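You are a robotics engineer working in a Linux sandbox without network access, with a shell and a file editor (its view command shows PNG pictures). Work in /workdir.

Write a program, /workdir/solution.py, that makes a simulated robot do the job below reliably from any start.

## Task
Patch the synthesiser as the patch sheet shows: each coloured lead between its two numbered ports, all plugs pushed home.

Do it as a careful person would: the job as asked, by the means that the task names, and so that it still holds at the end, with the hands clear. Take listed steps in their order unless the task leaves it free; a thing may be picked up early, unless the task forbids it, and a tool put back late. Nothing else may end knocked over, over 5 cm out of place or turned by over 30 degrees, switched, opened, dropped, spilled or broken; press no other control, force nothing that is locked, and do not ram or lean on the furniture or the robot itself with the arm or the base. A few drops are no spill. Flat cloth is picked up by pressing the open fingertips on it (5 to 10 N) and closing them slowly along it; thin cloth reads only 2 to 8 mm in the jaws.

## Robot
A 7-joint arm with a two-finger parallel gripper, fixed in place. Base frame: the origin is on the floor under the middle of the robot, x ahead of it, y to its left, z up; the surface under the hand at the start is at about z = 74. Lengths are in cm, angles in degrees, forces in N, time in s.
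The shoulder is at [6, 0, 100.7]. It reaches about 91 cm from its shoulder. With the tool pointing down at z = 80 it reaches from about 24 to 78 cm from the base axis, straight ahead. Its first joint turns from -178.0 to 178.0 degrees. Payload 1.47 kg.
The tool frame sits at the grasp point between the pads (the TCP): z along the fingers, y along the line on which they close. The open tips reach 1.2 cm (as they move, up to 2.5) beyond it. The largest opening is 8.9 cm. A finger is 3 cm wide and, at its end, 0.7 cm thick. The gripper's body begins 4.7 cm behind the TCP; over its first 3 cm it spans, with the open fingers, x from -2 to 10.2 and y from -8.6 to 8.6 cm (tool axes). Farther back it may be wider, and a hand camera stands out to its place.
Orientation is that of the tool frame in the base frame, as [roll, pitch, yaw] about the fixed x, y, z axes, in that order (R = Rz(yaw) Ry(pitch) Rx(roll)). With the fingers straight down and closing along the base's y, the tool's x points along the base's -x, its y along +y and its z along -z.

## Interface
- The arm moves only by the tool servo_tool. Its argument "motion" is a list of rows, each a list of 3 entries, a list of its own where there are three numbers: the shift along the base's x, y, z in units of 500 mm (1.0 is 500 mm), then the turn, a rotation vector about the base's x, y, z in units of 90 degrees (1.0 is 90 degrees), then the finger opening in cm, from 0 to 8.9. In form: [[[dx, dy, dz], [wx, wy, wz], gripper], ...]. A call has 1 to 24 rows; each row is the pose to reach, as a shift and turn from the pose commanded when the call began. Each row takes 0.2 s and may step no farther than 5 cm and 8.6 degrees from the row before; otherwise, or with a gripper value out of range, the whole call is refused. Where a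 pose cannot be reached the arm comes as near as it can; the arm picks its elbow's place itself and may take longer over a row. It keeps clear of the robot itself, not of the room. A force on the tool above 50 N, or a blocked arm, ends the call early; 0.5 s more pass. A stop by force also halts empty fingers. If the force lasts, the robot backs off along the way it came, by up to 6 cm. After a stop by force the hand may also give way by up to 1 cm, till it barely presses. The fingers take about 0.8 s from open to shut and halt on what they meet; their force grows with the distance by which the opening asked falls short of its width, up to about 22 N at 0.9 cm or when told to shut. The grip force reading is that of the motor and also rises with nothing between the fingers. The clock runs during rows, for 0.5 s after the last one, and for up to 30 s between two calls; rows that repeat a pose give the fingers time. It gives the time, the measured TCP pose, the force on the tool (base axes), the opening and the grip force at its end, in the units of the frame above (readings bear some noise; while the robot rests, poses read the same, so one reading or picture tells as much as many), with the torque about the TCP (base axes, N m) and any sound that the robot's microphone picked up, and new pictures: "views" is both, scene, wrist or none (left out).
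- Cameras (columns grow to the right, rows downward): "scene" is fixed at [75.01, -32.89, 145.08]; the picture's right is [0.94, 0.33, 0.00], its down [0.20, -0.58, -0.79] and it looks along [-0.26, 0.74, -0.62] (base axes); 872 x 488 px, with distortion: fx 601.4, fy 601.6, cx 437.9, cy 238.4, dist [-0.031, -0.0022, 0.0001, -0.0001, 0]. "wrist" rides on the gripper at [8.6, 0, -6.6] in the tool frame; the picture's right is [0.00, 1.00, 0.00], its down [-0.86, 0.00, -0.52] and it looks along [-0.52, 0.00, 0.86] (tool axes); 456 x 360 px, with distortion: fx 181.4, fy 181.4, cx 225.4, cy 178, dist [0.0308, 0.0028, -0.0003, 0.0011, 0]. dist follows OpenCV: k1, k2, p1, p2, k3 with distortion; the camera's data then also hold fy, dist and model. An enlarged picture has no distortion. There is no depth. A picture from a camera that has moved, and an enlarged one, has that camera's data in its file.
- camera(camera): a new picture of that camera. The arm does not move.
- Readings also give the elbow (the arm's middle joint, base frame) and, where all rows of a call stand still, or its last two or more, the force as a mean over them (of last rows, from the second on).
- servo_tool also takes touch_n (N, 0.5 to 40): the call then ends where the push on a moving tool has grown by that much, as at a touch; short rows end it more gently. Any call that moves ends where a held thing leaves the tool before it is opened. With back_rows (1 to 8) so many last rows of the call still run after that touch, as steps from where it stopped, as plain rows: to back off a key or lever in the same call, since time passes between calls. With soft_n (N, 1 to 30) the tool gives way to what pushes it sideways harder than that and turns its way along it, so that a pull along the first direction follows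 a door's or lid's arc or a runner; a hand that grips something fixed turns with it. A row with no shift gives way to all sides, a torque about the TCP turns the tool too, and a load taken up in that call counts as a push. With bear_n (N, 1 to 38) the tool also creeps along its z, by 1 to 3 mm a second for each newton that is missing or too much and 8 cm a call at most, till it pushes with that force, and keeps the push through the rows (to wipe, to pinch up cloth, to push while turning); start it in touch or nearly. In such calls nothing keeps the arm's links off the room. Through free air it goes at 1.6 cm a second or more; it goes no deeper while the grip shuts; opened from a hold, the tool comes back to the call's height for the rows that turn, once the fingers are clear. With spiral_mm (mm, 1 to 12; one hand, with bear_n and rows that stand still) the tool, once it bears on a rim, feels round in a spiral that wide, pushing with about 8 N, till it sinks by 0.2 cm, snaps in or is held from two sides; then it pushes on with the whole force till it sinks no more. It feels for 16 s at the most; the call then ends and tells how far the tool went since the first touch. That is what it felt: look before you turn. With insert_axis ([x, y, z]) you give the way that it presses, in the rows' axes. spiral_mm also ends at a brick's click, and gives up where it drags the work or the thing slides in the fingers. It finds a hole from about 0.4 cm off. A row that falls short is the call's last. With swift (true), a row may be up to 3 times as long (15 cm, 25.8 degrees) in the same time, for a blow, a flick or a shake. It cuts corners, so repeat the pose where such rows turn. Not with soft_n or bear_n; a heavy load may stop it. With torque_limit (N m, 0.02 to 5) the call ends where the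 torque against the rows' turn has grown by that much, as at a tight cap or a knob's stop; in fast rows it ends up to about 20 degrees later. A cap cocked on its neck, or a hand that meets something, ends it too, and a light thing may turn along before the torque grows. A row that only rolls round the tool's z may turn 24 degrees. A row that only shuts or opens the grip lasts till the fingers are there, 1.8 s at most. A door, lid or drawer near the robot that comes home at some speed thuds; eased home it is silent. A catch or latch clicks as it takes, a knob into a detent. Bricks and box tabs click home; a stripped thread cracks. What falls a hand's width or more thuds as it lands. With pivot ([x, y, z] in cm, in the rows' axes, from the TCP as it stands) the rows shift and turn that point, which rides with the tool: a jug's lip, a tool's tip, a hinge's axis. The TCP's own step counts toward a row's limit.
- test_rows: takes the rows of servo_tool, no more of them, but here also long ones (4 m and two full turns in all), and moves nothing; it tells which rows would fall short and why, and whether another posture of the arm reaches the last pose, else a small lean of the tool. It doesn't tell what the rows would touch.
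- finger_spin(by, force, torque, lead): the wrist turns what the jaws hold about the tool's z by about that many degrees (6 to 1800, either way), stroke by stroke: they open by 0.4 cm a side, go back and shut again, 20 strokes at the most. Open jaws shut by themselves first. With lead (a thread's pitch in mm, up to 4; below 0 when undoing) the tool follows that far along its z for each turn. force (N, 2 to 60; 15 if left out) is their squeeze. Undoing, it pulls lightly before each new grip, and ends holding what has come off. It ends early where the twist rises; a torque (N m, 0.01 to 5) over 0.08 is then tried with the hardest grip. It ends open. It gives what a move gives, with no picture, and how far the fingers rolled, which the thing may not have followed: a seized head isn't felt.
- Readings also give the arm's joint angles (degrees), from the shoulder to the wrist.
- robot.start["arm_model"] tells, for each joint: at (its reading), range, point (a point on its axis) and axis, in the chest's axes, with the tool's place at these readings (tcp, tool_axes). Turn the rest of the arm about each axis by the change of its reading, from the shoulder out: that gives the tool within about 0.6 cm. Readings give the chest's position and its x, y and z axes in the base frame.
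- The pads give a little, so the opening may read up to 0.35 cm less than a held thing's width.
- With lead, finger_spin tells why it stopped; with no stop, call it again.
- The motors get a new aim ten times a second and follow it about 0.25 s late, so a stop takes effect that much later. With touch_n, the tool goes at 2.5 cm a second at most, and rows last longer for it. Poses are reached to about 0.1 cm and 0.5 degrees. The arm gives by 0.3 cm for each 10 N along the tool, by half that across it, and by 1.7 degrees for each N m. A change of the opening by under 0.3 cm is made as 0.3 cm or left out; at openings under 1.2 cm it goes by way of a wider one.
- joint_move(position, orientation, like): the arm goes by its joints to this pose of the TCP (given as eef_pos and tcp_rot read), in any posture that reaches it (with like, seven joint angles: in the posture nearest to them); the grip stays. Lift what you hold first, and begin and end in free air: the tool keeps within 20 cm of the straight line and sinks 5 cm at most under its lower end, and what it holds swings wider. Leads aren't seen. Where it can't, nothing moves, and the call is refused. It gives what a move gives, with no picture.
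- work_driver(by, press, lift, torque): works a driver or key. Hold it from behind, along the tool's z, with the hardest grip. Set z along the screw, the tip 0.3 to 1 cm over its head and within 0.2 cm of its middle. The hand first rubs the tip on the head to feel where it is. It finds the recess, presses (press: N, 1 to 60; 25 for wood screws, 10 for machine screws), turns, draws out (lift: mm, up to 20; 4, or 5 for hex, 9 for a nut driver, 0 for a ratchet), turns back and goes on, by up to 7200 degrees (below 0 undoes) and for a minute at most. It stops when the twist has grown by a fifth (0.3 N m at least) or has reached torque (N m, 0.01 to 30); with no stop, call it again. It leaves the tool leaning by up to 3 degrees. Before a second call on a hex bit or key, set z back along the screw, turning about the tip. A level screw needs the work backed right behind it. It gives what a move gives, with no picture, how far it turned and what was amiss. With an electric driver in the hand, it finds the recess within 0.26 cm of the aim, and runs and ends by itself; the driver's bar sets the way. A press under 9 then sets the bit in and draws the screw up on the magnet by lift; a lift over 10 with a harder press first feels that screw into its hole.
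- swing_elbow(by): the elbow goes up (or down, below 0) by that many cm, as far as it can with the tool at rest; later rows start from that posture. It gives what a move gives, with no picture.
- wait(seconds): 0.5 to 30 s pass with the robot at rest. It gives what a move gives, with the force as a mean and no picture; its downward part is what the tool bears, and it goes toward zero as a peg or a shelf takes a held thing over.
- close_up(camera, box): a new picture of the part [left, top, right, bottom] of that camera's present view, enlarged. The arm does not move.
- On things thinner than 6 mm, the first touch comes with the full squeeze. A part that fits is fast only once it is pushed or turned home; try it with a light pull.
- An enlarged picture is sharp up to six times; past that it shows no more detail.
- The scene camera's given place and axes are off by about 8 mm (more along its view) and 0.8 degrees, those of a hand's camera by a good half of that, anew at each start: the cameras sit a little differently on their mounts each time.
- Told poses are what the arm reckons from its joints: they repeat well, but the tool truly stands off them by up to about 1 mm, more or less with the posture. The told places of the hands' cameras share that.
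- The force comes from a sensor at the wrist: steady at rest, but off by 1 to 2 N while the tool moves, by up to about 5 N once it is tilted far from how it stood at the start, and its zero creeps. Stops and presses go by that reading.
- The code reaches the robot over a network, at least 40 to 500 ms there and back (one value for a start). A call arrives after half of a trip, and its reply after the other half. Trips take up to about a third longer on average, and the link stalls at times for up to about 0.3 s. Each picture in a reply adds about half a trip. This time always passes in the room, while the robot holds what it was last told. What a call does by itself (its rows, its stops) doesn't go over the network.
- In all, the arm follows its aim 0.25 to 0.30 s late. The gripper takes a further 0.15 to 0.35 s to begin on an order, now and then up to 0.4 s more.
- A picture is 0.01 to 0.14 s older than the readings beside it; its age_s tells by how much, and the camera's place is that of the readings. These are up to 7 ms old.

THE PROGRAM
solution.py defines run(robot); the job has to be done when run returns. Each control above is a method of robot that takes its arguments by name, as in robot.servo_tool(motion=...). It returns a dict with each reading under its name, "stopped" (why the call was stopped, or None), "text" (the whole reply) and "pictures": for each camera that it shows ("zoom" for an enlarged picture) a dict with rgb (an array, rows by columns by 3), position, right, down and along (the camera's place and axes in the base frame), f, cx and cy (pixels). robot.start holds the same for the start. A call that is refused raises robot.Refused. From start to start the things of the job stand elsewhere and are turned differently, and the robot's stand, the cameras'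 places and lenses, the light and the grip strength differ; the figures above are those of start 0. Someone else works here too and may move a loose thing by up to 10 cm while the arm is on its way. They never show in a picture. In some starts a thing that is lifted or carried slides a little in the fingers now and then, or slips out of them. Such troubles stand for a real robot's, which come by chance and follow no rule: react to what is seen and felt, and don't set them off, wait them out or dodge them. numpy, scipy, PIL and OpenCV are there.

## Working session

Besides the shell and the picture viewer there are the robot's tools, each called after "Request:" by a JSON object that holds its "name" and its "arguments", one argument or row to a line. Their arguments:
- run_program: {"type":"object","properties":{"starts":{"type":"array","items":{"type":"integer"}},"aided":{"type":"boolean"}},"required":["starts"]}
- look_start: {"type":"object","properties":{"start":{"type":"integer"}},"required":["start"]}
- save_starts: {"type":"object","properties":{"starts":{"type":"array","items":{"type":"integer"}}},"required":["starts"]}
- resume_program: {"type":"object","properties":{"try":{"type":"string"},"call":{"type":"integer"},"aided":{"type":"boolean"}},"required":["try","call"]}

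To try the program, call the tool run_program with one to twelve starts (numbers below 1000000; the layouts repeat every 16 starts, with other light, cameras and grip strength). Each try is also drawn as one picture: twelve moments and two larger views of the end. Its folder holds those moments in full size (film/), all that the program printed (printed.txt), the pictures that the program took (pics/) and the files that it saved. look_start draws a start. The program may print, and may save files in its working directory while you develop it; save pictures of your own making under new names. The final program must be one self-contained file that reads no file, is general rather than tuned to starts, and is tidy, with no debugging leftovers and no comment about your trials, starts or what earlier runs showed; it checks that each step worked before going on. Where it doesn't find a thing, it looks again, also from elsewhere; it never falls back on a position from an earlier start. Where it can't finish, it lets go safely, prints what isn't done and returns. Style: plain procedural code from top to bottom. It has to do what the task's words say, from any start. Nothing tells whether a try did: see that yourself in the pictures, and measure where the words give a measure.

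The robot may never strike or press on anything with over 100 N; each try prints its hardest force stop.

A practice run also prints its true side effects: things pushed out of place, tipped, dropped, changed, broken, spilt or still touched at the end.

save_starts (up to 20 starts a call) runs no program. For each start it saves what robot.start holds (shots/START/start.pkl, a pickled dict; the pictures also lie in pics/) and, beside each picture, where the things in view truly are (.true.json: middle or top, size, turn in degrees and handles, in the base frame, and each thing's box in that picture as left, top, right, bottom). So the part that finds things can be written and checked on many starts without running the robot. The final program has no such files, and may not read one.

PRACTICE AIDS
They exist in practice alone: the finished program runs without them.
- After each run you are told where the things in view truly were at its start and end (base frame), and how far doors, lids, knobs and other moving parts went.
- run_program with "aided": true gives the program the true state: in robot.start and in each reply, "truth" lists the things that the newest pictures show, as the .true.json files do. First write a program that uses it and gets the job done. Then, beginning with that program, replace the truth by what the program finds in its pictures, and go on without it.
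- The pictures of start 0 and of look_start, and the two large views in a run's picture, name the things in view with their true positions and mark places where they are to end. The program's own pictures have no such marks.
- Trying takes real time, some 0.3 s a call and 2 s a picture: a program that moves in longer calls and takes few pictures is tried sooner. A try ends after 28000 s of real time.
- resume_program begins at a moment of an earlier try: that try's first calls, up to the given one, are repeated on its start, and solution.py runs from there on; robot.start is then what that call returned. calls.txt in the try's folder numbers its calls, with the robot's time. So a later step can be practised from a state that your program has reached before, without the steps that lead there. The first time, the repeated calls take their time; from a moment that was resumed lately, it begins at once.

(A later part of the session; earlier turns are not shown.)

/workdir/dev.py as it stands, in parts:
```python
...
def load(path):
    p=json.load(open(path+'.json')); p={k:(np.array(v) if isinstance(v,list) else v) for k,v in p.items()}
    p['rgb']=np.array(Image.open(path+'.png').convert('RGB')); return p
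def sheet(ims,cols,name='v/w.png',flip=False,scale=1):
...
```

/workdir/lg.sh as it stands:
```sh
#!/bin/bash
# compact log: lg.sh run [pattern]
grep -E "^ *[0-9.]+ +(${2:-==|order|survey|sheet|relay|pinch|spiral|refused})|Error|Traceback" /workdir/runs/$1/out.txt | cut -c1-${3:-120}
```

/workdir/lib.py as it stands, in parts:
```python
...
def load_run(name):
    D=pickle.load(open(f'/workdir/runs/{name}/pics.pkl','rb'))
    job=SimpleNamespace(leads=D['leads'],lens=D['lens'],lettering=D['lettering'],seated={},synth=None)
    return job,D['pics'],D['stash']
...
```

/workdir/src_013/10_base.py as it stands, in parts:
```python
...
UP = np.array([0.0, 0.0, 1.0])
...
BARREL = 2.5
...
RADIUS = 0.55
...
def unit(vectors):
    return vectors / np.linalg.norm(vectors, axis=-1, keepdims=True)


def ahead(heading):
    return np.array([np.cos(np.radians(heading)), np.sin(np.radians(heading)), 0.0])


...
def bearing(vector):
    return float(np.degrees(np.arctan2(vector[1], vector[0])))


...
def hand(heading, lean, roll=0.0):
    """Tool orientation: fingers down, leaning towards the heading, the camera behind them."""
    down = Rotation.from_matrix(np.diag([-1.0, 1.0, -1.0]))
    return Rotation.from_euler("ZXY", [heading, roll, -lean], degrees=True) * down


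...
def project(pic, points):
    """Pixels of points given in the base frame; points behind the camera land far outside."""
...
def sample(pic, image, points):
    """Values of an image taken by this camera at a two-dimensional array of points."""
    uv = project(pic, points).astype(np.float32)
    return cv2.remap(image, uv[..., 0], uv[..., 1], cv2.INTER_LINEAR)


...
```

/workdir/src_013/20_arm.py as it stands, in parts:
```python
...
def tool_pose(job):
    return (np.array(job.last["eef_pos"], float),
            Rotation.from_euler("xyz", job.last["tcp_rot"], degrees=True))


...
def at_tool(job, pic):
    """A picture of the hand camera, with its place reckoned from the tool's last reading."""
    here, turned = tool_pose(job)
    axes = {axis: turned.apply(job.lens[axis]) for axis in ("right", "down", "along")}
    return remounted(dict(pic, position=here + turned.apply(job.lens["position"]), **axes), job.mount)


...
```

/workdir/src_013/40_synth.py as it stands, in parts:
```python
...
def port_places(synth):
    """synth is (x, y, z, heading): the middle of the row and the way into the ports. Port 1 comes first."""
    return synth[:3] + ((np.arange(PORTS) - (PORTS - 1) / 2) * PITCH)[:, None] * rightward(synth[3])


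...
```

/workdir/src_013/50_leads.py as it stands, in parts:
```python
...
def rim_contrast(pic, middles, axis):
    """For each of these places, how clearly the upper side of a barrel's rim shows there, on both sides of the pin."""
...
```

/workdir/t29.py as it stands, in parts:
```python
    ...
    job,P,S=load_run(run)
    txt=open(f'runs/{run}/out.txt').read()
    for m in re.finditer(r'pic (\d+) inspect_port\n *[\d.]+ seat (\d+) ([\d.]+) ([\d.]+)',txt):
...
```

```bash
cd /workdir && cat > t30.py <<'E'
import pickle,numpy as np
rows=pickle.load(open('cres.pkl','rb'))
for hi,w in ((0.65,0.25),(0.5,0.15),(0.5,0.2),(0.45,0.15),(0.55,0.3)):
    out=[]
    for r in rows:
        l=(r['strip']/(r['panel']+1)).max(1)
        out.append((0.02*np.clip((hi-l)/w,0,1).sum(),r['gap'],r['run'],r['cr']))
    home=sorted([o[0] for o in out if o[3]<0.2])[-6:]
    real=sorted([o[0] for o in out if o[3]>=0.2])[:6]
    print(hi,w,np.round(home,2),np.round(real,2))
E
python3 t30.py; grep -n -B26 -A3 "push -0.74 " runs/013_start23/out.txt | awk 'NR>0' | grep -B26 -A3 "\[-0\.[0-4].*\]$" | cut -c1-190 | tail -64 | head -50; ./lg.sh 013_start23 "track|==|close" 170 | sed -n 14,34p
```

```text
0.65 0.25 [0.11 0.11 0.12 0.13 0.17 0.18] [0.21 0.27 0.31 0.35 0.35 0.36]
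0.5 0.15 [0.04 0.05 0.06 0.06 0.07 0.07] [0.17 0.25 0.3  0.31 0.31 0.32]
0.5 0.2 [0.03 0.04 0.04 0.05 0.06 0.06] [0.17 0.24 0.29 0.3  0.3  0.31]
0.45 0.15 [0.02 0.03 0.04 0.04 0.05 0.06] [0.16 0.23 0.28 0.29 0.3  0.3 ]
0.55 0.3 [0.04 0.04 0.05 0.05 0.06 0.06] [0.17 0.24 0.28 0.3  0.3  0.31]
372- 445.4    . #268 [68.37, 21.84, 79.71] [-180.0, 2.7, -135.4] [-5.7, -4.0, 2.6] 1.07 j [24 47 -8 78 8 53 150]
373- 445.4 push -0.86 [-6.86, -1.48, 2.69]
374- 446.7    . #269 [68.45, 21.92, 79.71] [179.5, 3.0, -135.4] [-3.9, -3.0, 0.9] 1.07 j [24 47 -7 78 9 53 149]
375: 446.7 push -0.74 [-5.65, -1.12, 1.09]
376- 448.0    . #270 [68.5, 21.98, 79.72] [-179.9, 3.0, -135.4] [-3.4, -2.9, 0.4] 1.07 j [24 47 -8 78 8 53 150]
377- 448.0 push -0.66 [-4.81, -0.8, 0.68]
378- 449.3    . #271 [68.56, 22.06, 79.71] [-179.9, 2.9, -135.4] [-4.6, -4.5, 1.2] 1.07 j [24 47 -8 78 8 53 150]
--
583- 703.5    . #431 [47.81, 24.39, 82.68] [179.7, 4.7, -134.3] [0.2, -0.2, 0.3] 0.00 j [34 12 -4 129 4 35 161]
584- 706.2    . #432 [47.82, 24.33, 78.34] [-179.8, 4.6, -134.3] [0.1, -0.2, 0.2] 0.00 j [34 18 -4 130 5 28 160]
585- 707.3    . #433 [47.92, 24.64, 78.31] [-179.8, 4.6, -134.3] [0.2, -0.1, 0.1] 0.00 j [34 18 -4 129 5 28 161]
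586- 709.0    . #434 [47.95, 24.59, 78.31] [179.7, 4.7, -134.3] [0.4, -0.2, 0.0] 2.08 j [34 18 -4 129 6 28 160]
587- 711.8    . #435 [47.99, 24.6, 77.33] [179.7, 4.7, -134.3] [0.0, -0.2, 1.0] 2.08 j [34 20 -3 129 6 27 160] stopped in row 10: the force on the tool changed by as much as was asked; the c
588- 712.9    . #436 [47.99, 24.6, 77.35] [179.7, 4.7, -134.3] [0.1, -0.1, 0.3] 2.08 j [34 20 -3 129 6 27 160]
589- 712.9 depth 0.20 entry [-0.17, -0.18, 0.0]
590- 715.0    . #437 [48.0, 24.58, 77.36] [179.9, 4.7, -134.3] [0.1, 0.0, 0.1] 1.07 j [34 20 -4 129 6 27 160]
591- 715.0 width 1.07
592- 715.0 grip 1.07 77.36 [-1.88, 0.0, 2.53] 3.00
593- 715.0    pic 68 held_view
594- 715.0 nose [-1.88, 0.0, 2.53] 0.04 0.72 0.09
595- 717.6    . #439 [45.52, 22.06, 78.08] [179.9, 4.7, -134.3] [0.3, -0.2, -0.1] 1.07 j [33 14 -4 136 6 26 159]
596- 717.6 haul True 0.41
597- 720.3    . #440 [45.57, 22.1, 82.69] [179.9, 4.7, -134.3] [0.2, -0.1, -0.3] 1.07 j [34 7 -5 135 4 33 160]
598- 720.3 haul True 0.61
599- 732.2    . #441 [72.69, 16.71, 82.59] [179.9, 2.9, -134.3] [0.0, -0.5, -0.2] 1.07 j [18 51 -8 66 8 62 144]
600- 732.2 haul True 0.62
601- 734.1    . #442 [72.66, 16.69, 80.04] [179.9, 2.9, -134.3] [0.1, -0.4, -0.2] 1.07 j [18 53 -7 67 9 58 144]
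602- 734.1 haul True 0.55
603- 735.2    . #443 [72.67, 16.69, 80.07] [179.9, 3.0, -134.3] [0.3, -0.2, -0.1] 1.07 j [18 53 -7 67 9 58 144]
604- 735.2    pic 69 held_view
605- 735.2 nose [-1.88, 0.0, 2.53] 0.06 0.82 0.06
606- 735.2 refit [-0.09, 0.09, 0.03]
607- 736.6    . #445 [72.83, 17.14, 80.13] [179.9, 3.0, -133.8] [0.2, -0.1, 0.1] 0.00 j [18 53 -7 66 9 59 144] stopped in row 3: the held thing left the tool; the commanded pose is now the m
608- 739.3    . #446 [73.61, 17.95, 80.13] [179.9, 2.9, -133.8] [0.0, -0.3, 0.1] 0.00 j [18 56 -7 61 9 61 144]
609: 739.3 push -0.74 [-0.3, -0.25, -0.04]
610- 740.6    . #447 [73.7, 18.1, 80.15] [179.9, 3.0, -133.8] [0.1, -0.4, 0.5] 0.00 j [18 56 -7 60 9 62 144]
611- 740.6 push -0.57 [-0.27, -0.12, 0.23]
612- 742.0    . #448 [73.75, 18.13, 80.14] [179.9, 3.0, -133.8] [-0.1, -0.5, 0.0] 0.00 j [18 57 -7 60 9 62 144]
--
744- 890.5    . #541 [69.66, 5.52, 86.46] [-179.9, 5.8, 154.1] [0.3, -0.1, 0.2] 0.00 j [3 35 4 87 -6 54 -144]
745- 891.8    . #542 [69.7, 5.31, 82.67] [179.9, 5.2, 154.1] [0.2, 0.0, -0.2] 0.00 j [2 38 4 88 -7 50 -145]
746- 894.5    . #543 [69.63, 5.43, 78.18] [-179.8, 5.5, 154.1] [0.5, 0.0, 0.1] 0.00 j [3 42 4 89 -8 44 -143]
747- 896.2    . #544 [69.64, 5.43, 78.19] [-179.8, 5.5, 154.1] [0.5, 0.1, 0.1] 2.08 j [3 42 4 89 -8 44 -143]
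748- 899.4    . #545 [69.64, 5.46, 77.05] [-179.8, 5.5, 154.1] [0.1, 0.1, 0.3] 2.08 j [3 43 4 89 -8 43 -143] stopped in row 13: the force on the tool changed by as much as was asked; the com
749- 900.7    . #546 [69.63, 5.47, 77.14] [-179.8, 5.5, 154.1] [0.3, -0.2, 0.1] 2.08 j [3 43 4 89 -8 43 -143]
750- 900.7 depth 0.33 entry [0.0, -0.0, 0.0]
751- 902.6    . #547 [69.63, 5.47, 77.14] [-179.8, 5.5, 154.1] [0.3, 0.0, 0.0] 1.07 j [3 43 4 89 -8 43 -143]
752- 902.6 width 1.07
753- 902.6 grip 1.07 77.14 [-1.97, 0.0, 2.42] 3.00
754- 902.6    pic 82 held_view
 403.1 close white 10 [[1.27 0.98] [1.27 0.97] [0.89 0.97] [0.85 0.96] [0.70 0.98] [0.68 0.97]] | t 16.8 s 13.1 z 74.99 h 0 p 1 err [0.2, 0.07, -0.02, -0.07, 90.0] | t 13
 474.6 == white 10 None
 477.1 track [0.25, 0.07, 0.73] 0.97
 487.9 close white 11 [[1.22 0.86] [0.85 0.86] [0.72 0.50] [0.65 0.48] [0.63 0.47]] | t 20.5 s 10.6 z 74.99 h -47 p -1 err [0.13, -0.1, 0.11, 1.05, 89.0]
 516.7 == white 11 no clean grip
 524.0 track [-0.01, -0.02, -0.04] 0.97
 532.3 close white 11 [[1.19 0.86] [0.85 0.86] [0.70 0.48] [0.65 0.48] [0.64 0.46]] | t 20.5 s 10.5 z 75.01 h -47 p -1 err [0.13, -0.14, 0.12, 0.82, 90.0]
 573.2 == white 11 drawn clear
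 581.2 track [0.01, 0.01, -0.0] 0.97
 590.1 close white 11 [[1.21 0.96] [0.85 0.96] [0.71 0.42] [0.69 0.96] [0.67 0.44] [0.61 0.45]] | t 18.8 s 13.7 z 75.01 h -59 p -1 err [0.14, -0.16, 0.13, 0.89, 90.0]
 668.9 == white 11 None
 676.6 track [0.25, 0.08, 0.73] 0.96
 689.8 close purple 12 [[1.27 1.00] [1.23 1.00] [0.88 0.99] [0.85 1.00] [0.77 0.99] [0.73 1.00]] | t -6.1 s 13.7 z 74.99 h -0 p 2 err [0.12, -0.01, -0.04, 0.68, 90.0] | t
 768.1 == purple 12 None
 770.8 track [0.14, 0.06, 0.58] 0.96
 783.2 close orange 8 [[1.29 1.00] [1.28 0.98] [0.96 0.99] [0.87 0.97] [0.79 0.98] [0.77 0.59]] | t 23.3 s 14.6 z 74.97 h -1 p 2 err [0.09, 0.06, -0.06, 0.41, 90.0] | t 1
 855.6 == orange 8 None
 857.9 track [0.04, 0.03, 0.02] 0.96
 879.8 close orange 4 [[1.29 0.98] [1.01 0.96] [0.85 0.57] [0.75 0.58]] | t 24.6 s 14.3 z 74.92 h -72 p 2 err [0.06, -0.08, -0.13, 0.1, 90.0]
 957.1 == orange 4 None
 969.3 track [0.25, 0.56, -1.7] 0.96
```

```bash
cd /workdir && ./lg.sh 013_start47 "==|close|reach|nose|refit|pinch|relay|depth|width|way" 200 | sed -n 1,200p | cut -c1-170 | head -120
```

```text
  41.2 close blue 2 [[1.30 1.00] [1.30 1.00] [0.94 0.99] [0.88 0.99] [0.65 1.00] [0.63 0.85]] | t 4.6 s 5.1 z 74.88 h 0 p 1 err [-0.05, -0.09, -0.03, -0.3, 90.0] | t 0.9 
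  41.2 way 0.00 0.00
  41.2 reach would fall short: row 4, 5 (row 4: the arm is stretched; short by 2.3 cm and 0.0 degrees; no clear posture reaches the last pose from here; it does with the 
  41.2 reach would fall short: row 4, 5 (row 4: the arm is stretched; short by 1.0 cm and 0.0 degrees; no clear posture reaches the last pose from here; it does with the 
  41.2 reach would fall short: row 5 (row 5: the arm is stretched; short by 2.5 cm and 2.0 degrees; no clear posture reaches the last pose from here; it does with the too
  63.9 depth 0.36 entry [0.0, 0.0, 0.0]
  66.1 width 1.09
  66.1 nose [-1.83, 0.0, 3.21] 0.14 0.59 -0.03
  79.9 nose [-1.83, 0.0, 3.21] 0.16 0.94 -0.03
  79.9 refit None
  96.5 == blue 2 port not seen
 112.0 close blue 2 [[1.30 1.00] [1.28 1.00] [0.92 1.00] [0.89 1.00] [0.75 0.48] [0.73 0.48]] | t 1.4 s 4.8 z 74.96 h -11 p 0 err [0.02, -0.06, -0.04, 0.39, 90.0] | t 4.7
 112.0 way 0.04 0.04
 112.0 reach would fall short: row 4, 5 (row 4: the arm is stretched; short by 2.1 cm and 1.0 degrees; no clear posture reaches the last pose from here; it does with the 
 112.0 reach would fall short: row 4, 5 (row 4: the arm is stretched; short by 0.9 cm and 1.0 degrees; no clear posture reaches the last pose from here; it does with the 
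 112.0 reach would fall short: row 5 (row 5: the arm is stretched; short by 2.0 cm and 1.0 degrees; no clear posture reaches the last pose from here; it does with the too
 136.8 depth 0.46 entry [0.0, -0.0, 0.0]
 138.8 width 1.09
 138.8 nose [-1.79, 0.0, 3.08] -0.06 0.77 0.00
 152.5 nose [-1.79, 0.0, 3.08] -0.08 0.84 0.00
 152.5 refit [0.0, 0.0, 0.0]
 195.7 == blue 2 None
 199.4 reach would fall short: row 1 (row 1: the arm is stretched; short by 1.3 cm and 0.0 degrees; no clear posture reaches the last pose from here; it does with the too
 211.1 close blue 5 [[1.26 1.00] [0.95 1.00] [0.78 0.52] [0.65 0.48]] | t 4.6 s 5.3 z 74.97 h -39 p 0 err [-0.05, -0.05, -0.04, 0.36, 90.0]
 211.1 way 0.18 0.18
 233.8 depth 0.42 entry [0.15, 0.2, -0.0]
 236.0 width 1.09
 236.0 nose [-1.91, 0.0, 2.26] 0.00 1.05 0.03
 247.0 nose [-1.91, 0.0, 2.26] 0.00 0.91 0.03
 247.0 refit [0.0, 0.0, 0.0]
 285.0 == blue 5 None
 301.9 close white 11 [[1.27 0.97] [1.25 0.97] [0.89 0.97] [0.86 0.97] [0.64 0.97] [0.64 0.49]] | t 8.4 s 5.0 z 75.03 h 1 p -1 err [-0.01, -0.07, 0.14, 0.19, 90.0] | t 12
 301.9 way 0.11 0.11
 324.7 depth 0.52 entry [0.0, 0.0, 0.0]
 326.9 width 1.09
 326.9 nose [-1.93, 0.0, 2.16] -0.12 0.74 0.00
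 335.9 nose [-1.93, 0.0, 2.16] -0.10 2.56 0.03
 335.9 refit [0.0, 0.0, 0.05]
 369.4 == white 11 None
 384.2 close white 10 [[1.27 0.97] [0.99 0] [0.90 0.97] [0.80 0.56] [0.77 0.98] [0.72 0.41]] | t 7.1 s 4.3 z 74.99 h 13 p 1 err [0.02, -0.08, -0.02, 0.49, 90.0]
 384.2 way 0.00 0.00
 405.2 depth 0.45 entry [0.0, 0.0, 0.0]
 407.2 width 1.09
 407.2 nose [-1.9, 0.0, 2.25] 0.00 1.02 0.00
 416.3 nose [-1.9, 0.0, 2.25] -0.02 2.22 0.03
 416.3 refit [-0.0, 0.02, 0.03]
 458.5 == white 10 None
 475.6 close pink 9 [[1.30 1.00] [1.16 0.92] [0.94 0.99] [0.81 0.91] [0.65 0.94] [0.63 0.53]] | t -3.2 s 5.6 z 75.02 h -1 p 1 err [0.02, -0.08, -0.01, -0.24, 90.0] | t -6
 475.6 way 1.03 1.03
 499.8 depth 0.45 entry [0.01, -0.25, 0.0]
 501.8 width 1.09
 501.8 nose [-1.9, 0.0, 2.25] -0.08 0.46 0.03
 514.0 nose [-1.9, 0.0, 2.25] -0.08 1.70 0.03
 514.0 refit [-0.0, 0.02, 0.03]
 550.5 == pink 9 None
 564.8 close pink 7 [[1.15 0.94] [0.78 0.63] [0.75 0.94] [0.67 0.54]] | t -7.6 s 5.2 z 74.99 h 37 p 1 err [0.06, -0.07, -0.03, 0.71, 90.0]
 564.8 way 1.37 1.37
 585.4 depth 0.44 entry [-0.25, 1.09, 0.0]
 587.4 width 1.09
 587.4 nose [-1.92, 0.0, 2.26] -0.04 0.45 0.00
 600.2 nose [-1.92, 0.0, 2.26] -0.06 1.71 0.03
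 600.2 refit [-0.0, 0.02, 0.05]
 639.7 == pink 7 None
 654.6 close orange 8 [[1.30 1.00] [1.27 0.99] [0.96 0.98] [0.93 0.98] [0.84 0.67] [0.72 0.65]] | t 19.0 s 6.0 z 74.99 h -1 p 2 err [-0.14, 0.01, -0.04, -0.15, 90.0] | t 
 654.6 way 0.02 0.02
 675.4 depth 0.40 entry [0.0, 0.0, 0.0]
 677.4 width 1.09
 677.4 nose [-1.96, 0.0, 2.32] 0.08 0.79 0.03
 691.0 nose [-1.96, 0.0, 2.32] 0.06 1.07 0.03
 691.0 refit [-0.0, 0.05, 0.0]
 727.0 == orange 8 None
 740.6 close orange 4 [[1.13 0.93] [0.85 0.92] [0.60 0.56] [0.60 0.56]] | t 13.9 s 5.9 z 74.83 h 3 p 0 err [-0.03, 0.0, -0.17, -0.72, 90.0]
 740.6 way 1.28 1.28
 760.9 depth 0.27 entry [-0.14, -1.02, 0.0]
 763.1 width 1.09
 763.1 nose [-1.89, 0.0, 2.4] 0.22 0.18 -0.12
 766.8 == orange 4 no clean grip
 782.4 close orange 4 [[1.29 0.99] [1.01 0.97] [0.82 0.63] [0.74 0.57]] | t 14.4 s 5.5 z 74.97 h -13 p 1 err [-0.11, 0.02, -0.05, -0.23, 90.0]
 782.4 way 1.53 1.53
 798.4 pinch 4 [39.64, 36.32, 74.89] shift [-3.65, 0.57, 0.0]
 813.6 depth 0.47 entry [-0.04, -0.25, 0.0]
 815.6 width 0.27
 822.8 == orange 4 drawn clear
 833.6 close orange 4 [[1.29 0.99] [0.92 0.97] [0.82 0.63] [0.79 0.64] [0.63 0.99] [0.60 0.56]] | t 14.6 s 9.3 z 74.95 h -22 p 1 err [-0.02, -0.04, -0.07, -0.62, 90.0]
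 833.6 way 0.36 0.36
 856.2 depth 0.15 entry [0.0, -0.0, 0.0]
 858.2 width 1.05
 858.2 nose [-1.91, 0.0, 2.56] 0.02 0.72 0.00
 874.9 nose [-1.91, 0.0, 2.56] 0.06 1.00 0.00
 874.9 refit [-0.0, 0.02, -0.03]
 905.3 == orange 4 None
 911.6 reach would fall short: row 1 (row 1: the arm is stretched; short by 2.2 cm and 7.0 degrees; no clear posture reaches the last pose from here; it does with the too
 920.6 close purple 6 [[1.22 0.99] [1.17 0.98] [0.85 0.99] [0.82 0.98] [0.77 0.98] [0.60 0.47]] | t -14.3 s 5.5 z 74.98 h -1 p 0 err [-0.09, -0.07, -0.02, 0.17, 90.0] | t
 920.6 way 1.60 1.60
 944.7 depth 0.41 entry [0.81, -1.47, 0.0]
 946.9 width 1.09
 946.9 nose [-1.9, 0.0, 2.27] 0.06 0.72 0.00
 961.2 nose [-1.9, 0.0, 2.27] 0.10 0.90 0.00
 961.2 refit [0.0, 0.0, 0.0]
1001.4 == purple 6 None
1007.5 reach would fall short: row 1 (row 1: the arm is stretched; short by 7.5 cm and 14.0 degrees; no clear posture reaches the last pose from here; it does with the to
1007.5 reach would fall short: row 1 (row 1: the arm is stretched; short by 4.7 cm and 9.0 degrees; no clear posture reaches the last pose from here; it does with the too
1007.5 reach would fall short: row 1 (row 1: the arm is stretched; short by 1.1 cm and 2.0 degrees; no clear posture reaches the last pose from here; it does with the too
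1011.9 reach would fall short: row 1 (row 1: the arm is stretched; short by 4.2 cm and 0.0 degrees; no clear posture reaches the last pose from here; it does with the too
1014.5 close purple 12 [[0.99 0.96] [0.75 0.96] [0.64 0.61] [0.63 0.60]] | t -15.9 s 4.1 z 75.03 h 24 p -0 err [0.03, -0.05, 0.03, 1.01, 90.0]
1014.5 way 5.08 5.20
1014.5 reach would fall short: row 1, 2, 3 (row 1: the arm is stretched; short by 5.4 cm and 10.0 degrees; another posture of the arm reaches the last pose)
1025.7 == purple 12 no clean grip
1028.4 reach would fall short: row 1 (row 1: the arm is stretched; short by 7.3 cm and 11.0 degrees; no clear posture reaches the last pose from here; it does with the to
1028.4 reach would fall short: row 1 (row 1: the arm is stretched; short by 4.2 cm and 7.0 degrees; no clear posture reaches the last pose from here; it does with the too
1028.4 reach would fall short: row 1 (row 1: the arm is stretched; short by 0.9 cm and 1.0 degrees; no clear posture reaches the last pose from here; it does with the too
1033.3 reach would fall short: row 1 (row 1: the arm is stretched; short by 4.1 cm and 0.0 degrees; no clear posture reaches the last pose from here; it does with the too
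1035.9 close purple 12 [[0.99 0.97] [0.69 0.95] [0.65 0.64] [0.64 0.45]] | t -15.9 s 4.2 z 74.94 h 24 p 0 err [0.08, -0.09, -0.07, 0.92, 90.0]
1035.9 way 4.95 5.02
1035.9 reach would fall short: row 1 (row 1: the arm is stretched; short by 6.1 cm and 1.0 degrees; no clear posture reaches the last pose from here; it does with the too
1047.8 pinch 4 [40.13, 63.24, 74.91] shift [-3.28, -1.71, 0.0]
1053.1 == purple 12 drawn clear
1055.8 reach would fall short: row 1 (row 1: the arm is stretched; short by 7.3 cm and 11.0 degrees; no clear posture reaches the last pose from here; it does with the to
1055.8 reach would fall short: row 1 (row 1: the arm is stretched; short by 4.3 cm and 7.0 degrees; no clear posture reaches the last pose from here; it does with the too
1055.8 reach would fall short: row 1 (row 1: the arm is stretched; short by 1.0 cm and 2.0 degrees; no clear posture reaches the last pose from here; it does with the too
```

```bash
cd /workdir && awk '$1>=1001 && $1<=1054' runs/013_start47/out.txt | cut -c1-330; ./lg.sh 013_start47 "==|nose|pinch|relay|depth|width" 140 | awk '$1>1054'; grep -n "stash" runs/013_start47/out.txt | tail -14 | cut -c1-80
```

```text
1001.4    . #618 [47.53, 51.3, 86.35] [-179.7, 4.0, -177.8] [0.5, 0.7, -0.1] 1.87 j [47 42 8 75 -10 61 -125]
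1001.4 == purple 6 None
1004.6    . #620 [36.02, 49.44, 97.68] [179.9, 9.9, -177.2] [0.4, 0.8, -0.4] 8.89 j [52 17 11 96 -13 63 -115]
1004.6    pic 91 overview
1004.6 track [-0.03, -0.02, 0.06] 0.94
1007.5    . #623 [46.84, 51.5, 86.54] [180.0, 13.0, -177.3] [0.7, 0.7, -0.6] 8.89 j [51 36 5 85 -17 51 -118]
1007.5    pic 92 inspect_port
1007.5 seat 6 1.00 0.04
1007.5 reach would fall short: row 1 (row 1: the arm is stretched; short by 7.5 cm and 14.0 degrees; no clear posture reaches the last pose from here; it does with the tool turned by [30.0, -3.0, 2.0] degrees about the base axes)
1007.5 reach would fall short: row 1 (row 1: the arm is stretched; short by 4.7 cm and 9.0 degrees; no clear posture reaches the last pose from here; it does with the tool turned by [30.0, -3.0, 2.0] degrees about the base axes)
1007.5 reach would fall short: row 1 (row 1: the arm is stretched; short by 1.1 cm and 2.0 degrees; no clear posture reaches the last pose from here; it does with the tool turned by [15.0, -1.0, 1.0] degrees about the base axes)
1011.9    . #629 [40.05, 61.41, 86.41] [-179.9, 4.1, -139.8] [0.3, 0.9, -0.6] 8.89 j [52 52 17 58 -16 67 -152]
1011.9    pic 93 close_looks
1011.9 reach would fall short: row 1 (row 1: the arm is stretched; short by 4.2 cm and 0.0 degrees; no clear posture reaches the last pose from here; it does with the tool turned by [30.0, -3.0, 1.0] degrees about the base axes)
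1014.5    . #633 [48.04, 59.61, 86.6] [179.9, 4.0, -139.9] [0.3, 0.7, -0.5] 8.89 j [50 64 16 36 -16 77 -160]
1014.5    pic 94 close_looks
1014.5 close purple 12 [[0.99 0.96] [0.75 0.96] [0.64 0.61] [0.63 0.60]] | t -15.9 s 4.1 z 75.03 h 24 p -0 err [0.03, -0.05, 0.03, 1.01, 90.0]
1014.5    stash 13 grasp [93 94]
1014.5 way 5.08 5.20
1014.5 reach would fall short: row 1, 2, 3 (row 1: the arm is stretched; short by 5.4 cm and 10.0 degrees; another posture of the arm reaches the last pose)
1022.7    . #637 [43.28, 64.54, 86.38] [179.9, 7.6, -151.7] [0.2, 0.5, -0.6] 0.00 j [59 71 10 24 -14 79 -145] out of reach, approached as far as the arm can: row 3 (row 3: the arm is stretched; short by 0.9 cm and 1.0 degrees)
1022.7 grip 0.00 86.38 [-0.64, 0.0, 11.55] 8.02
1025.7    . #638 [43.18, 64.62, 86.5] [179.8, 7.7, -151.7] [0.3, 0.7, -1.1] 2.07 j [59 71 10 23 -14 79 -145]
1025.7 == purple 12 no clean grip
1028.4    . #640 [36.04, 49.39, 97.49] [-179.9, 10.0, -177.1] [0.4, 0.6, -0.9] 8.85 j [46 17 19 96 -16 64 -113]
1028.4    pic 95 overview
1028.4 track [0.02, 0.0, -0.06] 0.93
1028.4 reach would fall short: row 1 (row 1: the arm is stretched; short by 7.3 cm and 11.0 degrees; no clear posture reaches the last pose from here; it does with the tool turned by [30.0, -3.0, 1.0] degrees about the base axes)
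1028.4 reach would fall short: row 1 (row 1: the arm is stretched; short by 4.2 cm and 7.0 degrees; no clear posture reaches the last pose from here; it does with the tool turned by [30.0, -3.0, 1.0] degrees about the base axes)
1028.4 reach would fall short: row 1 (row 1: the arm is stretched; short by 0.9 cm and 1.0 degrees; no clear posture reaches the last pose from here; it does with the tool turned by [15.0, -1.0, 1.0] degrees about the base axes)
1033.3    . #646 [39.81, 61.33, 86.47] [-179.9, 4.0, -140.0] [0.6, 0.6, -0.8] 8.85 j [49 53 23 59 -22 68 -149]
1033.3    pic 96 close_looks
1033.3 reach would fall short: row 1 (row 1: the arm is stretched; short by 4.1 cm and 0.0 degrees; no clear posture reaches the last pose from here; it does with the tool turned by [30.0, -2.0, 1.0] degrees about the base axes)
1035.9    . #650 [47.91, 59.5, 86.49] [179.9, 4.0, -139.8] [0.5, 0.9, -0.4] 8.85 j [48 64 22 38 -21 77 -159]
1035.9    pic 97 close_looks
1035.9 close purple 12 [[0.99 0.97] [0.69 0.95] [0.65 0.64] [0.64 0.45]] | t -15.9 s 4.2 z 74.94 h 24 p 0 err [0.08, -0.09, -0.07, 0.92, 90.0]
1035.9    stash 14 grasp [96 97]
1035.9 way 4.95 5.02
1035.9 reach would fall short: row 1 (row 1: the arm is stretched; short by 6.1 cm and 1.0 degrees; no clear posture reaches the last pose from here; it does with the tool turned by [15.0, -1.0, 1.0] degrees about the base axes)
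1042.9    . #654 [32.62, 66.74, 86.6] [180.0, 4.0, -137.2] [0.3, 0.8, -0.6] 8.89 j [59 60 23 46 -23 74 -146]
1042.9    pic 98 close_looks
1045.3    . #657 [34.77, 58.5, 86.48] [179.9, 4.0, -137.2] [0.8, 0.5, -0.9] 8.85 j [47 41 24 80 -20 59 -148]
1045.3    pic 99 close_looks
1047.8    . #660 [45.07, 59.14, 86.51] [180.0, 3.9, -137.2] [0.6, 0.8, -0.8] 8.85 j [46 55 22 54 -20 70 -158]
1047.8    pic 100 close_looks
1047.8    stash 15 pull [98 99 100]
1047.8 pinch 4 [40.13, 63.24, 74.91] shift [-3.28, -1.71, 0.0]
1051.1    . #663 [40.4, 63.11, 86.42] [-179.9, 0.7, -151.4] [0.5, 0.3, -0.5] 0.00 j [59 70 13 26 -13 85 -144] out of reach, approached as far as the arm can: row 3 (row 3: the arm is stretched; short by 0.8 cm and 2.0 degrees)
1053.1    . #664 [40.4, 63.11, 86.42] [-179.9, 0.7, -151.4] [0.6, 0.4, -0.6] 1.40 j [58 69 13 26 -13 85 -144]
1053.1 == purple 12 drawn clear
1072.1 == purple 12 no clean grip
1092.4 pinch 4 [40.1, 63.27, 74.78] shift [-3.29, -1.64, 0.0]
1097.9 == purple 12 drawn clear
1116.7 == purple 12 no clean grip
1138.2 pinch 4 [40.14, 63.28, 74.6] shift [-3.27, -1.68, 0.0]
1143.8 == purple 12 drawn clear
1171.0 depth 0.58 entry [-0.23, 0.44, -0.0]
1173.0 width 1.09
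1173.0 nose [-1.85, 0.0, 2.51] -0.12 0.06 0.00
1176.8 == purple 12 no clean grip
1199.0 pinch 5 [40.9, 63.08, 74.72] shift [-3.48, -2.33, 0.0]
1206.7 == purple 12 drawn clear
1231.7 == purple 12 no clean grip
808: 920.6    stash 12 grasp [86 87 88]
897:1014.5    stash 13 grasp [93 94]
916:1035.9    stash 14 grasp [96 97]
925:1047.8    stash 15 pull [98 99 100]
942:1062.8    stash 16 grasp [102 103]
961:1082.0    stash 17 grasp [105 106]
970:1092.4    stash 18 pull [107 108 109]
987:1107.8    stash 19 grasp [111 112]
1007:1126.5    stash 20 grasp [114 115]
1016:1138.2    stash 21 pull [116 117 118]
1033:1153.5    stash 22 grasp [120 121]
1064:1186.8    stash 23 grasp [124 125]
1073:1199.0    stash 24 pull [126 127 128]
1096:1220.0    stash 25 grasp [130 131]
```

```bash
cd /workdir && grep -B1 " nose " runs/013_start47/out.txt | grep -E "pic|nose" | paste - - | awk '{print $3,$(NF-2),$(NF-1),$NF}' | tr '\n' ';'; cat > t31.py <<'E'
from lib import *
import os,re
ims=[]
for run in sorted(os.listdir('runs')):
    if not run.startswith(('010','013')): continue
    job,P,S=load_run(run)
    txt=open(f'runs/{run}/out.txt').read()
    for m in re.finditer(r'pic (\d+) held_view\n *[\d.]+ nose (\[.*\]) (\S+) (\S+) (\S+)(\n *[\d.]+ refit (.*))?',txt):
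        i,sh,c=int(m[1]),float(m[3]),float(m[4])
        if c<0.2 or abs(sh)>0.4 or m[7]=='None':
            e=P[i]; im=e['pic']['rgb'][::-1,::-1].copy()
            im=np.uint8(np.clip(im*(220/np.percentile(im,98)),0,255))
            cv2.putText(im,f'{run[-2:]} p{i} {sh} {c} {m[7] and "ring"}',(5,25),0,0.8,(0,255,0),2); ims.append(im)
print(len(ims))
dev.sheet(ims,5,scale=0.62)
E
python3 t31.py
```

```text
15 0.14 0.59 -0.03;16 0.16 0.94 -0.03;21 -0.06 0.77 0.00;22 -0.08 0.84 0.00;28 0.00 1.05 0.03;29 0.00 0.91 0.03;35 -0.12 0.74 0.00;36 -0.10 2.56 0.03;42 0.00 1.02 0.00;43 -0.02 2.22 0.03;49 -0.08 0.46 0.03;50 -0.08 1.70 0.03;56 -0.04 0.45 0.00;57 -0.06 1.71 0.03;63 0.08 0.79 0.03;64 0.06 1.07 0.03;70 0.22 0.18 -0.12;82 0.02 0.72 0.00;83 0.06 1.00 0.00;89 0.06 0.72 0.00;90 0.10 0.90 0.00;122 -0.12 0.06 0.00;11
```

View /workdir/v/w.png

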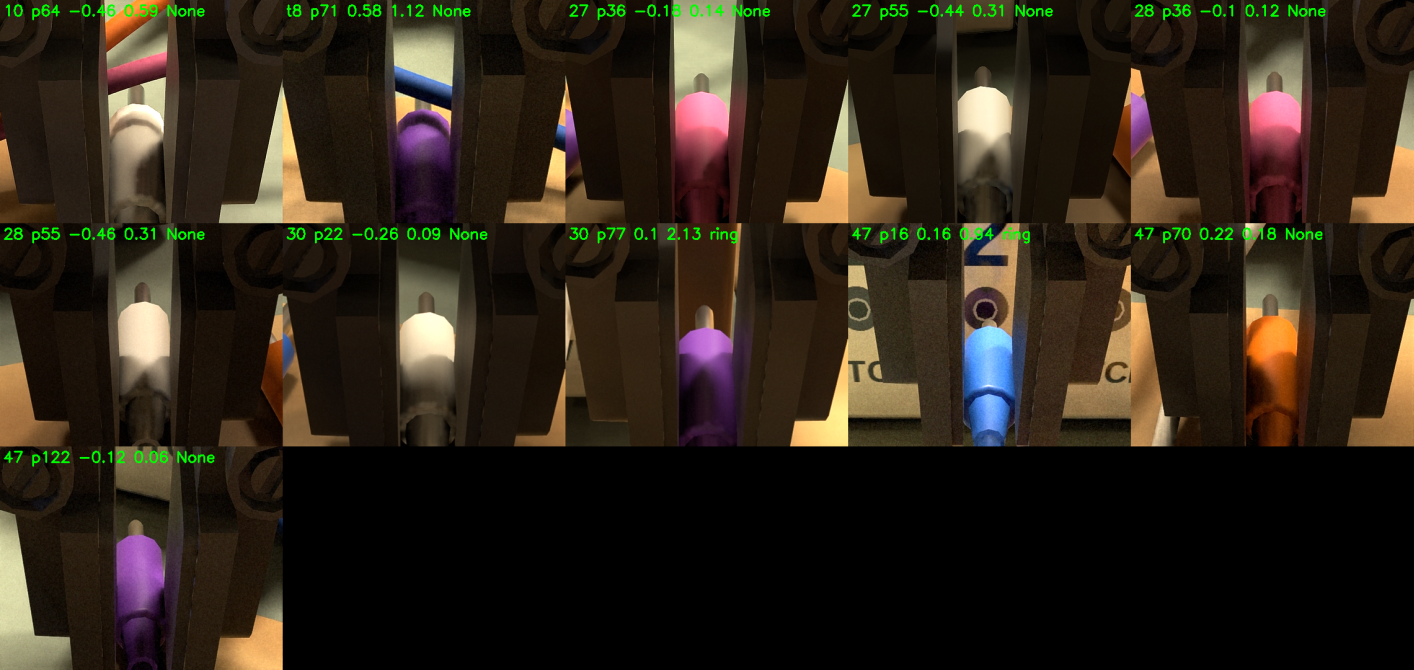

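```bash
cd /workdir && cat > t32.py <<'E'
from lib import *
import os,re
ims=[]
for run in sorted(os.listdir('runs')):
    if not run.startswith(('010','013')): continue
    job,P,S=load_run(run)
    txt=open(f'runs/{run}/out.txt').read()
    for m in re.finditer(r'grip \S+ \S+ \[.*\] (\S+)\n.*pic (\d+) held_view\n *[\d.]+ nose (\[.*\]) (\S+) (\S+) (\S+)',txt):
        tilt,i,nose,sh,c=float(m[1]),int(m[2]),np.array(eval(m[3])),float(m[4]),float(m[5])
        if c<0.2 or abs(sh)>0.4 or (run=='013_start47' and i in(28,35)):
            e=P[i]; job.last=dict(eef_pos=e['pos'],tcp_rot=e['rot']); job.mount=e['mount']
            p=at_tool(job,e['pic']); here,turned=tool_pose(job)
            axis=hand(0.0,tilt).inv().apply(ahead(0.0))
            im=e['pic']['rgb'].copy(); im=np.uint8(np.clip(im*(220/np.percentile(im,98)),0,255))
            a=turned.apply(axis); right=unit(np.cross(a,UP)); ang=np.radians(np.arange(-70,71,10))[:,None]
            for s,col in ((0,(0,255,0)),(0.6,(255,0,0)),(-0.6,(255,0,0)),(-BARREL,(0,255,255))):
                pts=here+turned.apply(nose+s*axis)+RADIUS*(np.sin(ang)*right+np.cos(ang)*np.cross(right,a))
                for u in project(p,pts): cv2.circle(im,tuple(map(int,u)),1,col,-1)
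            im=im[::-1,::-1].copy()
            shifts,asides=np.mgrid[-1.4:1.41:0.02,-0.3:0.31:0.03].reshape(2,-1,1)
            con=rim_contrast(p,here+turned.apply(nose+shifts*axis+asides*np.array([0,1,0])),a); b=con.argmax()
            T=[t for t in (e['truth'] or []) if 'plug' in t['name']]
            t=min(T,key=lambda t:np.linalg.norm(here+turned.apply(nose)-t['centre']))
            d=t['centre']-(here+turned.apply(nose)-1.1*a)
            print(run,i,'best',shifts[b],asides[b],'%.2f'%con[b],'truth-aim',np.array([d@a,d@right,d[2]]),t['tilt'],t['yaw'],bearing(a))
            cv2.putText(im,f'{run[-2:]} p{i} {sh} {c}',(5,25),0,0.8,(0,255,0),2); ims.append(im)
dev.sheet(ims,4,scale=0.75)
E
python3 t32.py
```

```text
010_start10 64 best [0.98] [0.15] 0.67 truth-aim [ 0.13 -0.   -0.06] 90 90.0 0.07906549998482723
010_start8 71 best [0.58] [-0.09] 1.11 truth-aim [ 0.18  0.01 -0.01] 90 90.0 -0.10000000000000045
013_start27 36 best [0.62] [0.06] 0.59 truth-aim [ 0.63  0.04 -0.01] 90 162.0 72.30000000000001
013_start27 55 best [0.72] [0.09] 1.93 truth-aim [ 0.6   0.02 -0.08] 90 113.0 23.300000000000008
013_start28 36 best [0.64] [-0.09] 0.47 truth-aim [0.66 0.   0.01] 91 161.0 71.00523474104844
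013_start28 55 best [1.02] [-0.09] 0.87 truth-aim [ 0.96  0.01 -0.11] 90 120.0 29.105826267540834
013_start30 22 best [0.66] [-0.09] 1.03 truth-aim [ 0.79 -0.01 -0.17] 90 151.0 61.89999999999999
013_start47 28 best [0.] [0.03] 1.05 truth-aim [ 0.05  0.01 -0.07] 90 53.0 -37.62093434054289
013_start47 35 best [-0.14] [0.03] 0.73 truth-aim [ 0.02  0.03 -0.05] 90 93.0 2.389532814001529
013_start47 70 best [0.58] [0.03] 0.67 truth-aim [0.44 0.05 0.07] 90 -83.0 6.315701098031706
013_start47 122 best [0.86] [0.06] 1.31 truth-aim [ 1.    0.02 -0.17] 90 119.0 27.651821189776875
```

View /workdir/v/w.png

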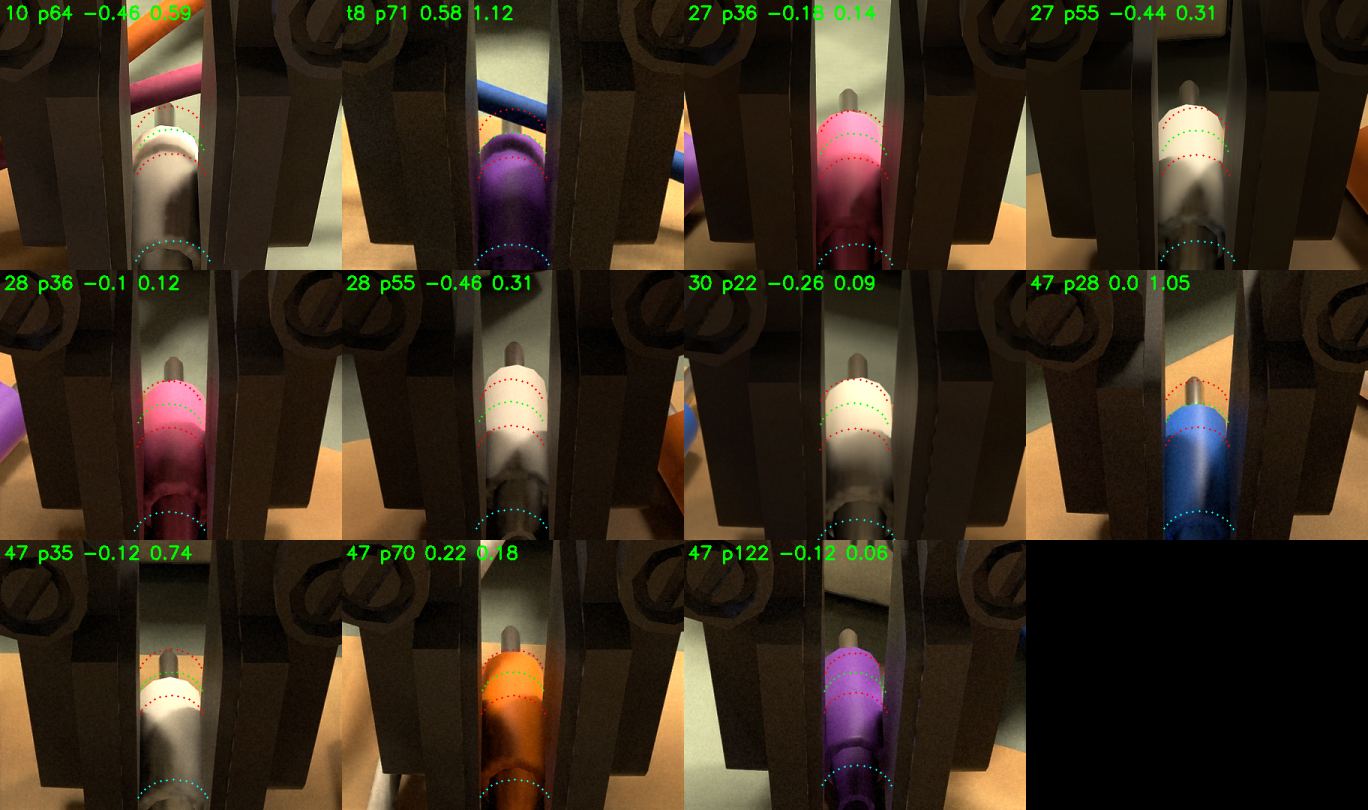

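```bash
cd /workdir && grep -h " == " runs/013_*/out.txt runs/010_*/out.txt | cut -d' ' -f1- | sed -E 's/.*== [a-z]+ [0-9a-z]+ //' | sed -E 's/^[0-9.]+$/press/' | sort | uniq -c; cat > t33.py <<'E'
from lib import *
import os,re
D=[]
for run in sorted(os.listdir('runs')):
    if not run.startswith(('010','013')): continue
    job,P,S=load_run(run)
    txt=open(f'runs/{run}/out.txt').read()
    names={(3,7):"orange",(9,10):"white",(1,4):"blue",(6,8):"pink",(5,11):"purple"}
    for m in re.finditer(r' close (\w+) (\d+)|grip \S+ \S+ \[.*\] (\S+)\n|pic (\d+) held_view\n *[\d.]+ nose (\[.*\]) (\S+) (\S+) (\S+)(\n *[\d.]+ refit)?',txt):
        if m[1]: name,port=m[1],int(m[2]); continue
        if m[3]: tilt=float(m[3]); continue
        i,nose,sh=int(m[4]),np.array(eval(m[5])),float(m[6])
        e=P[i]; job.last=dict(eef_pos=e['pos'],tcp_rot=e['rot']); job.mount=e['mount']
        p=at_tool(job,e['pic']); here,turned=tool_pose(job)
        axis=hand(0.0,tilt).inv().apply(ahead(0.0)); a=turned.apply(axis); right=unit(np.cross(a,UP))
        T=[t for t in (e['truth'] or []) if 'plug' in t['name']]
        t=min(T,key=lambda t:np.linalg.norm(here+turned.apply(nose)-1.1*a-t['centre']))
        d=t['centre']-(here+turned.apply(nose)-1.1*a)
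        lead=[l for l in job.leads if names[l.ports]==name][0]
        D.append(dict(run=run,i=i,p=p,here=here,turned=turned,nose=nose,axis=axis,sh=sh,d=np.array([d@a,d@right,d@np.cross(right,a)]),lead=lead,name=name,second=bool(m[9]),place=port_places(e['synth'])[port-1],heading=e['synth'][3]))
pickle.dump(D,open('held.pkl','wb')); print(len(D))
for n in names.values(): print(n,np.mean([d['lead'].tint for d in D if d['name']==n],0))
E
python3 t33.py
```

```text
    159 None
     26 drawn clear
     30 no clean grip
      3 no way to take it
      2 port not seen
     10 press
      1 snagged
332
orange [ 0.58 -0.74]
white [-0.01  0.02]
blue [-0.51  0.67]
pink [0.62 0.37]
purple [0.38 0.79]
```

```bash
cd /workdir && cat > t34.py <<'E'
from lib import *
D=pickle.load(open('held.pkl','rb'))
shifts,asides=np.mgrid[-0.6:1.21:0.02,-0.24:0.25:0.03].reshape(2,-1,1)
def steps(d):
    pic=d['p']; axis=d['turned'].apply(d['axis']); middles=d['here']+d['turned'].apply(d['nose']+shifts*d['axis']+asides*np.array([0,1,0]))
    right=unit(np.cross(axis,UP))
    angle=np.radians(np.r_[-55:-22:4,23:56:4])[:,None]
    rims=middles[:,None]+(RADIUS-0.02)*(np.sin(angle)*right+np.cos(angle)*np.cross(right,axis))
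    logs=np.log(cv2.GaussianBlur(pic['rgb'].astype(np.float32),(0,0),0.8)+8)
    return [sample(pic,logs,rims+s*axis).reshape(len(middles),2,-1,3).mean(2) for s in (-0.06,0.06)]
for d in D: d['io']=steps(d)
def old(d):
    i,o=d['io']; return np.linalg.norm(i-o,axis=2).min(1)
def signed(d,wb=0.5):
    i,o=d['io']; t=d['lead'].tint
    w=np.insert(t,1,0.0); w=w-w.mean()
    w=np.ones(3) if np.linalg.norm(t)<0.2 else w
    return ((i-o)@unit(w)).min(1)
def signed2(d):
    i,o=d['io']; t=d['lead'].tint
    w=np.insert(t,1,0.0); w=w-w.mean()
    w=np.ones(3) if np.linalg.norm(t)<0.2 else unit(w)+0.15*np.ones(3)
    return ((i-o)@unit(w)).min(1)
for f in (old,signed,signed2):
  for wd in (0.5,0.8):
    E=[];C=[]
    for d in D:
        c=f(d); b=np.argmax(c/(1+(shifts[:,0]/wd)**2))
        exp=d['d'][0]+1.1*d['d'][2]
        E.append(shifts[b,0]-exp); C.append(c[b])
    E=np.array(E);C=np.array(C); bad=np.flatnonzero(abs(E-np.median(E))>0.3)
    print(f.__name__,wd,'med %.2f sd %.2f'%(np.median(E),E.std()),'minC',np.sort(C)[:6],[(D[k]['run'][-2:],D[k]['i'],D[k]['name'],round(E[k],2),round(float(C[k]),2)) for k in bad])
E
python3 t34.py 2>&1 | sed 's/np.float64//g'
```

```text
old 0.5 med 0.05 sd 0.16 minC [0.33 0.39 0.42 0.42 0.42 0.43] [('10', 64, 'white', (-0.35), 0.53), ('t8', 16, 'blue', (-0.25), 0.87), ('t8', 71, 'purple', (-0.26), 1.04), ('21', 15, 'blue', (0.37), 1.19), ('21', 58, 'white', (0.37), 1.42), ('21', 80, 'purple', (0.39), 0.82), ('21', 109, 'orange', (0.37), 0.99), ('22', 14, 'blue', (0.4), 0.93), ('22', 20, 'blue', (0.43), 1.13), ('22', 21, 'blue', (0.38), 0.94), ('22', 28, 'pink', (0.38), 1.12), ('22', 42, 'white', (0.4), 1.83), ('22', 73, 'orange', (0.37), 1.02), ('22', 80, 'purple', (0.44), 0.77), ('28', 55, 'white', (-1.33), 0.33)]
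old 0.8 med 0.05 sd 0.14 minC [0.39 0.42 0.42 0.42 0.43 0.43] [('10', 64, 'white', (-0.35), 0.53), ('t8', 16, 'blue', (-0.25), 0.87), ('t8', 71, 'purple', (-0.26), 1.04), ('21', 15, 'blue', (0.37), 1.19), ('21', 58, 'white', (0.37), 1.42), ('21', 80, 'purple', (0.39), 0.82), ('21', 109, 'orange', (0.39), 1.01), ('22', 14, 'blue', (0.4), 0.93), ('22', 20, 'blue', (0.43), 1.13), ('22', 21, 'blue', (0.38), 0.94), ('22', 28, 'pink', (0.38), 1.12), ('22', 42, 'white', (0.4), 1.83), ('22', 73, 'orange', (0.37), 1.02), ('22', 80, 'purple', (0.44), 0.77)]
signed 0.5 med 0.06 sd 0.14 minC [0.21 0.22 0.23 0.23 0.27 0.27] [('21', 58, 'white', (0.37), 1.37), ('21', 80, 'purple', (0.39), 0.63), ('21', 109, 'orange', (0.37), 0.8), ('22', 14, 'blue', (0.4), 0.77), ('22', 20, 'blue', (0.43), 0.96), ('22', 28, 'pink', (0.4), 0.37), ('22', 42, 'white', (0.4), 1.82), ('22', 73, 'orange', (0.37), 0.83), ('22', 80, 'purple', (0.44), 0.69)]
signed 0.8 med 0.06 sd 0.14 minC [0.21 0.22 0.23 0.23 0.27 0.28] [('21', 58, 'white', (0.37), 1.37), ('21', 80, 'purple', (0.39), 0.63), ('21', 109, 'orange', (0.37), 0.8), ('22', 14, 'blue', (0.4), 0.77), ('22', 20, 'blue', (0.43), 0.96), ('22', 28, 'pink', (0.4), 0.37), ('22', 42, 'white', (0.4), 1.82), ('22', 73, 'orange', (0.37), 0.83), ('22', 80, 'purple', (0.44), 0.69)]
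signed2 0.5 med 0.06 sd 0.14 minC [0.12 0.12 0.13 0.18 0.22 0.28] [('21', 58, 'white', (0.37), 1.37), ('21', 80, 'purple', (0.37), 0.77), ('21', 109, 'orange', (0.37), 0.58), ('22', 14, 'blue', (0.4), 0.9), ('22', 20, 'blue', (0.43), 0.77), ('22', 21, 'blue', (0.38), 0.88), ('22', 28, 'pink', (0.38), 0.64), ('22', 42, 'white', (0.4), 1.82), ('22', 73, 'orange', (0.39), 0.69), ('22', 80, 'purple', (0.44), 0.6)]
signed2 0.8 med 0.06 sd 0.14 minC [0.12 0.12 0.13 0.18 0.22 0.28] [('21', 58, 'white', (0.37), 1.37), ('21', 80, 'purple', (0.37), 0.77), ('21', 109, 'orange', (0.37), 0.58), ('22', 14, 'blue', (0.4), 0.9), ('22', 20, 'blue', (0.43), 0.77), ('22', 21, 'blue', (0.38), 0.88), ('22', 28, 'pink', (0.38), 0.64), ('22', 42, 'white', (0.4), 1.82), ('22', 73, 'orange', (0.39), 0.69), ('22', 80, 'purple', (0.44), 0.6)]
```

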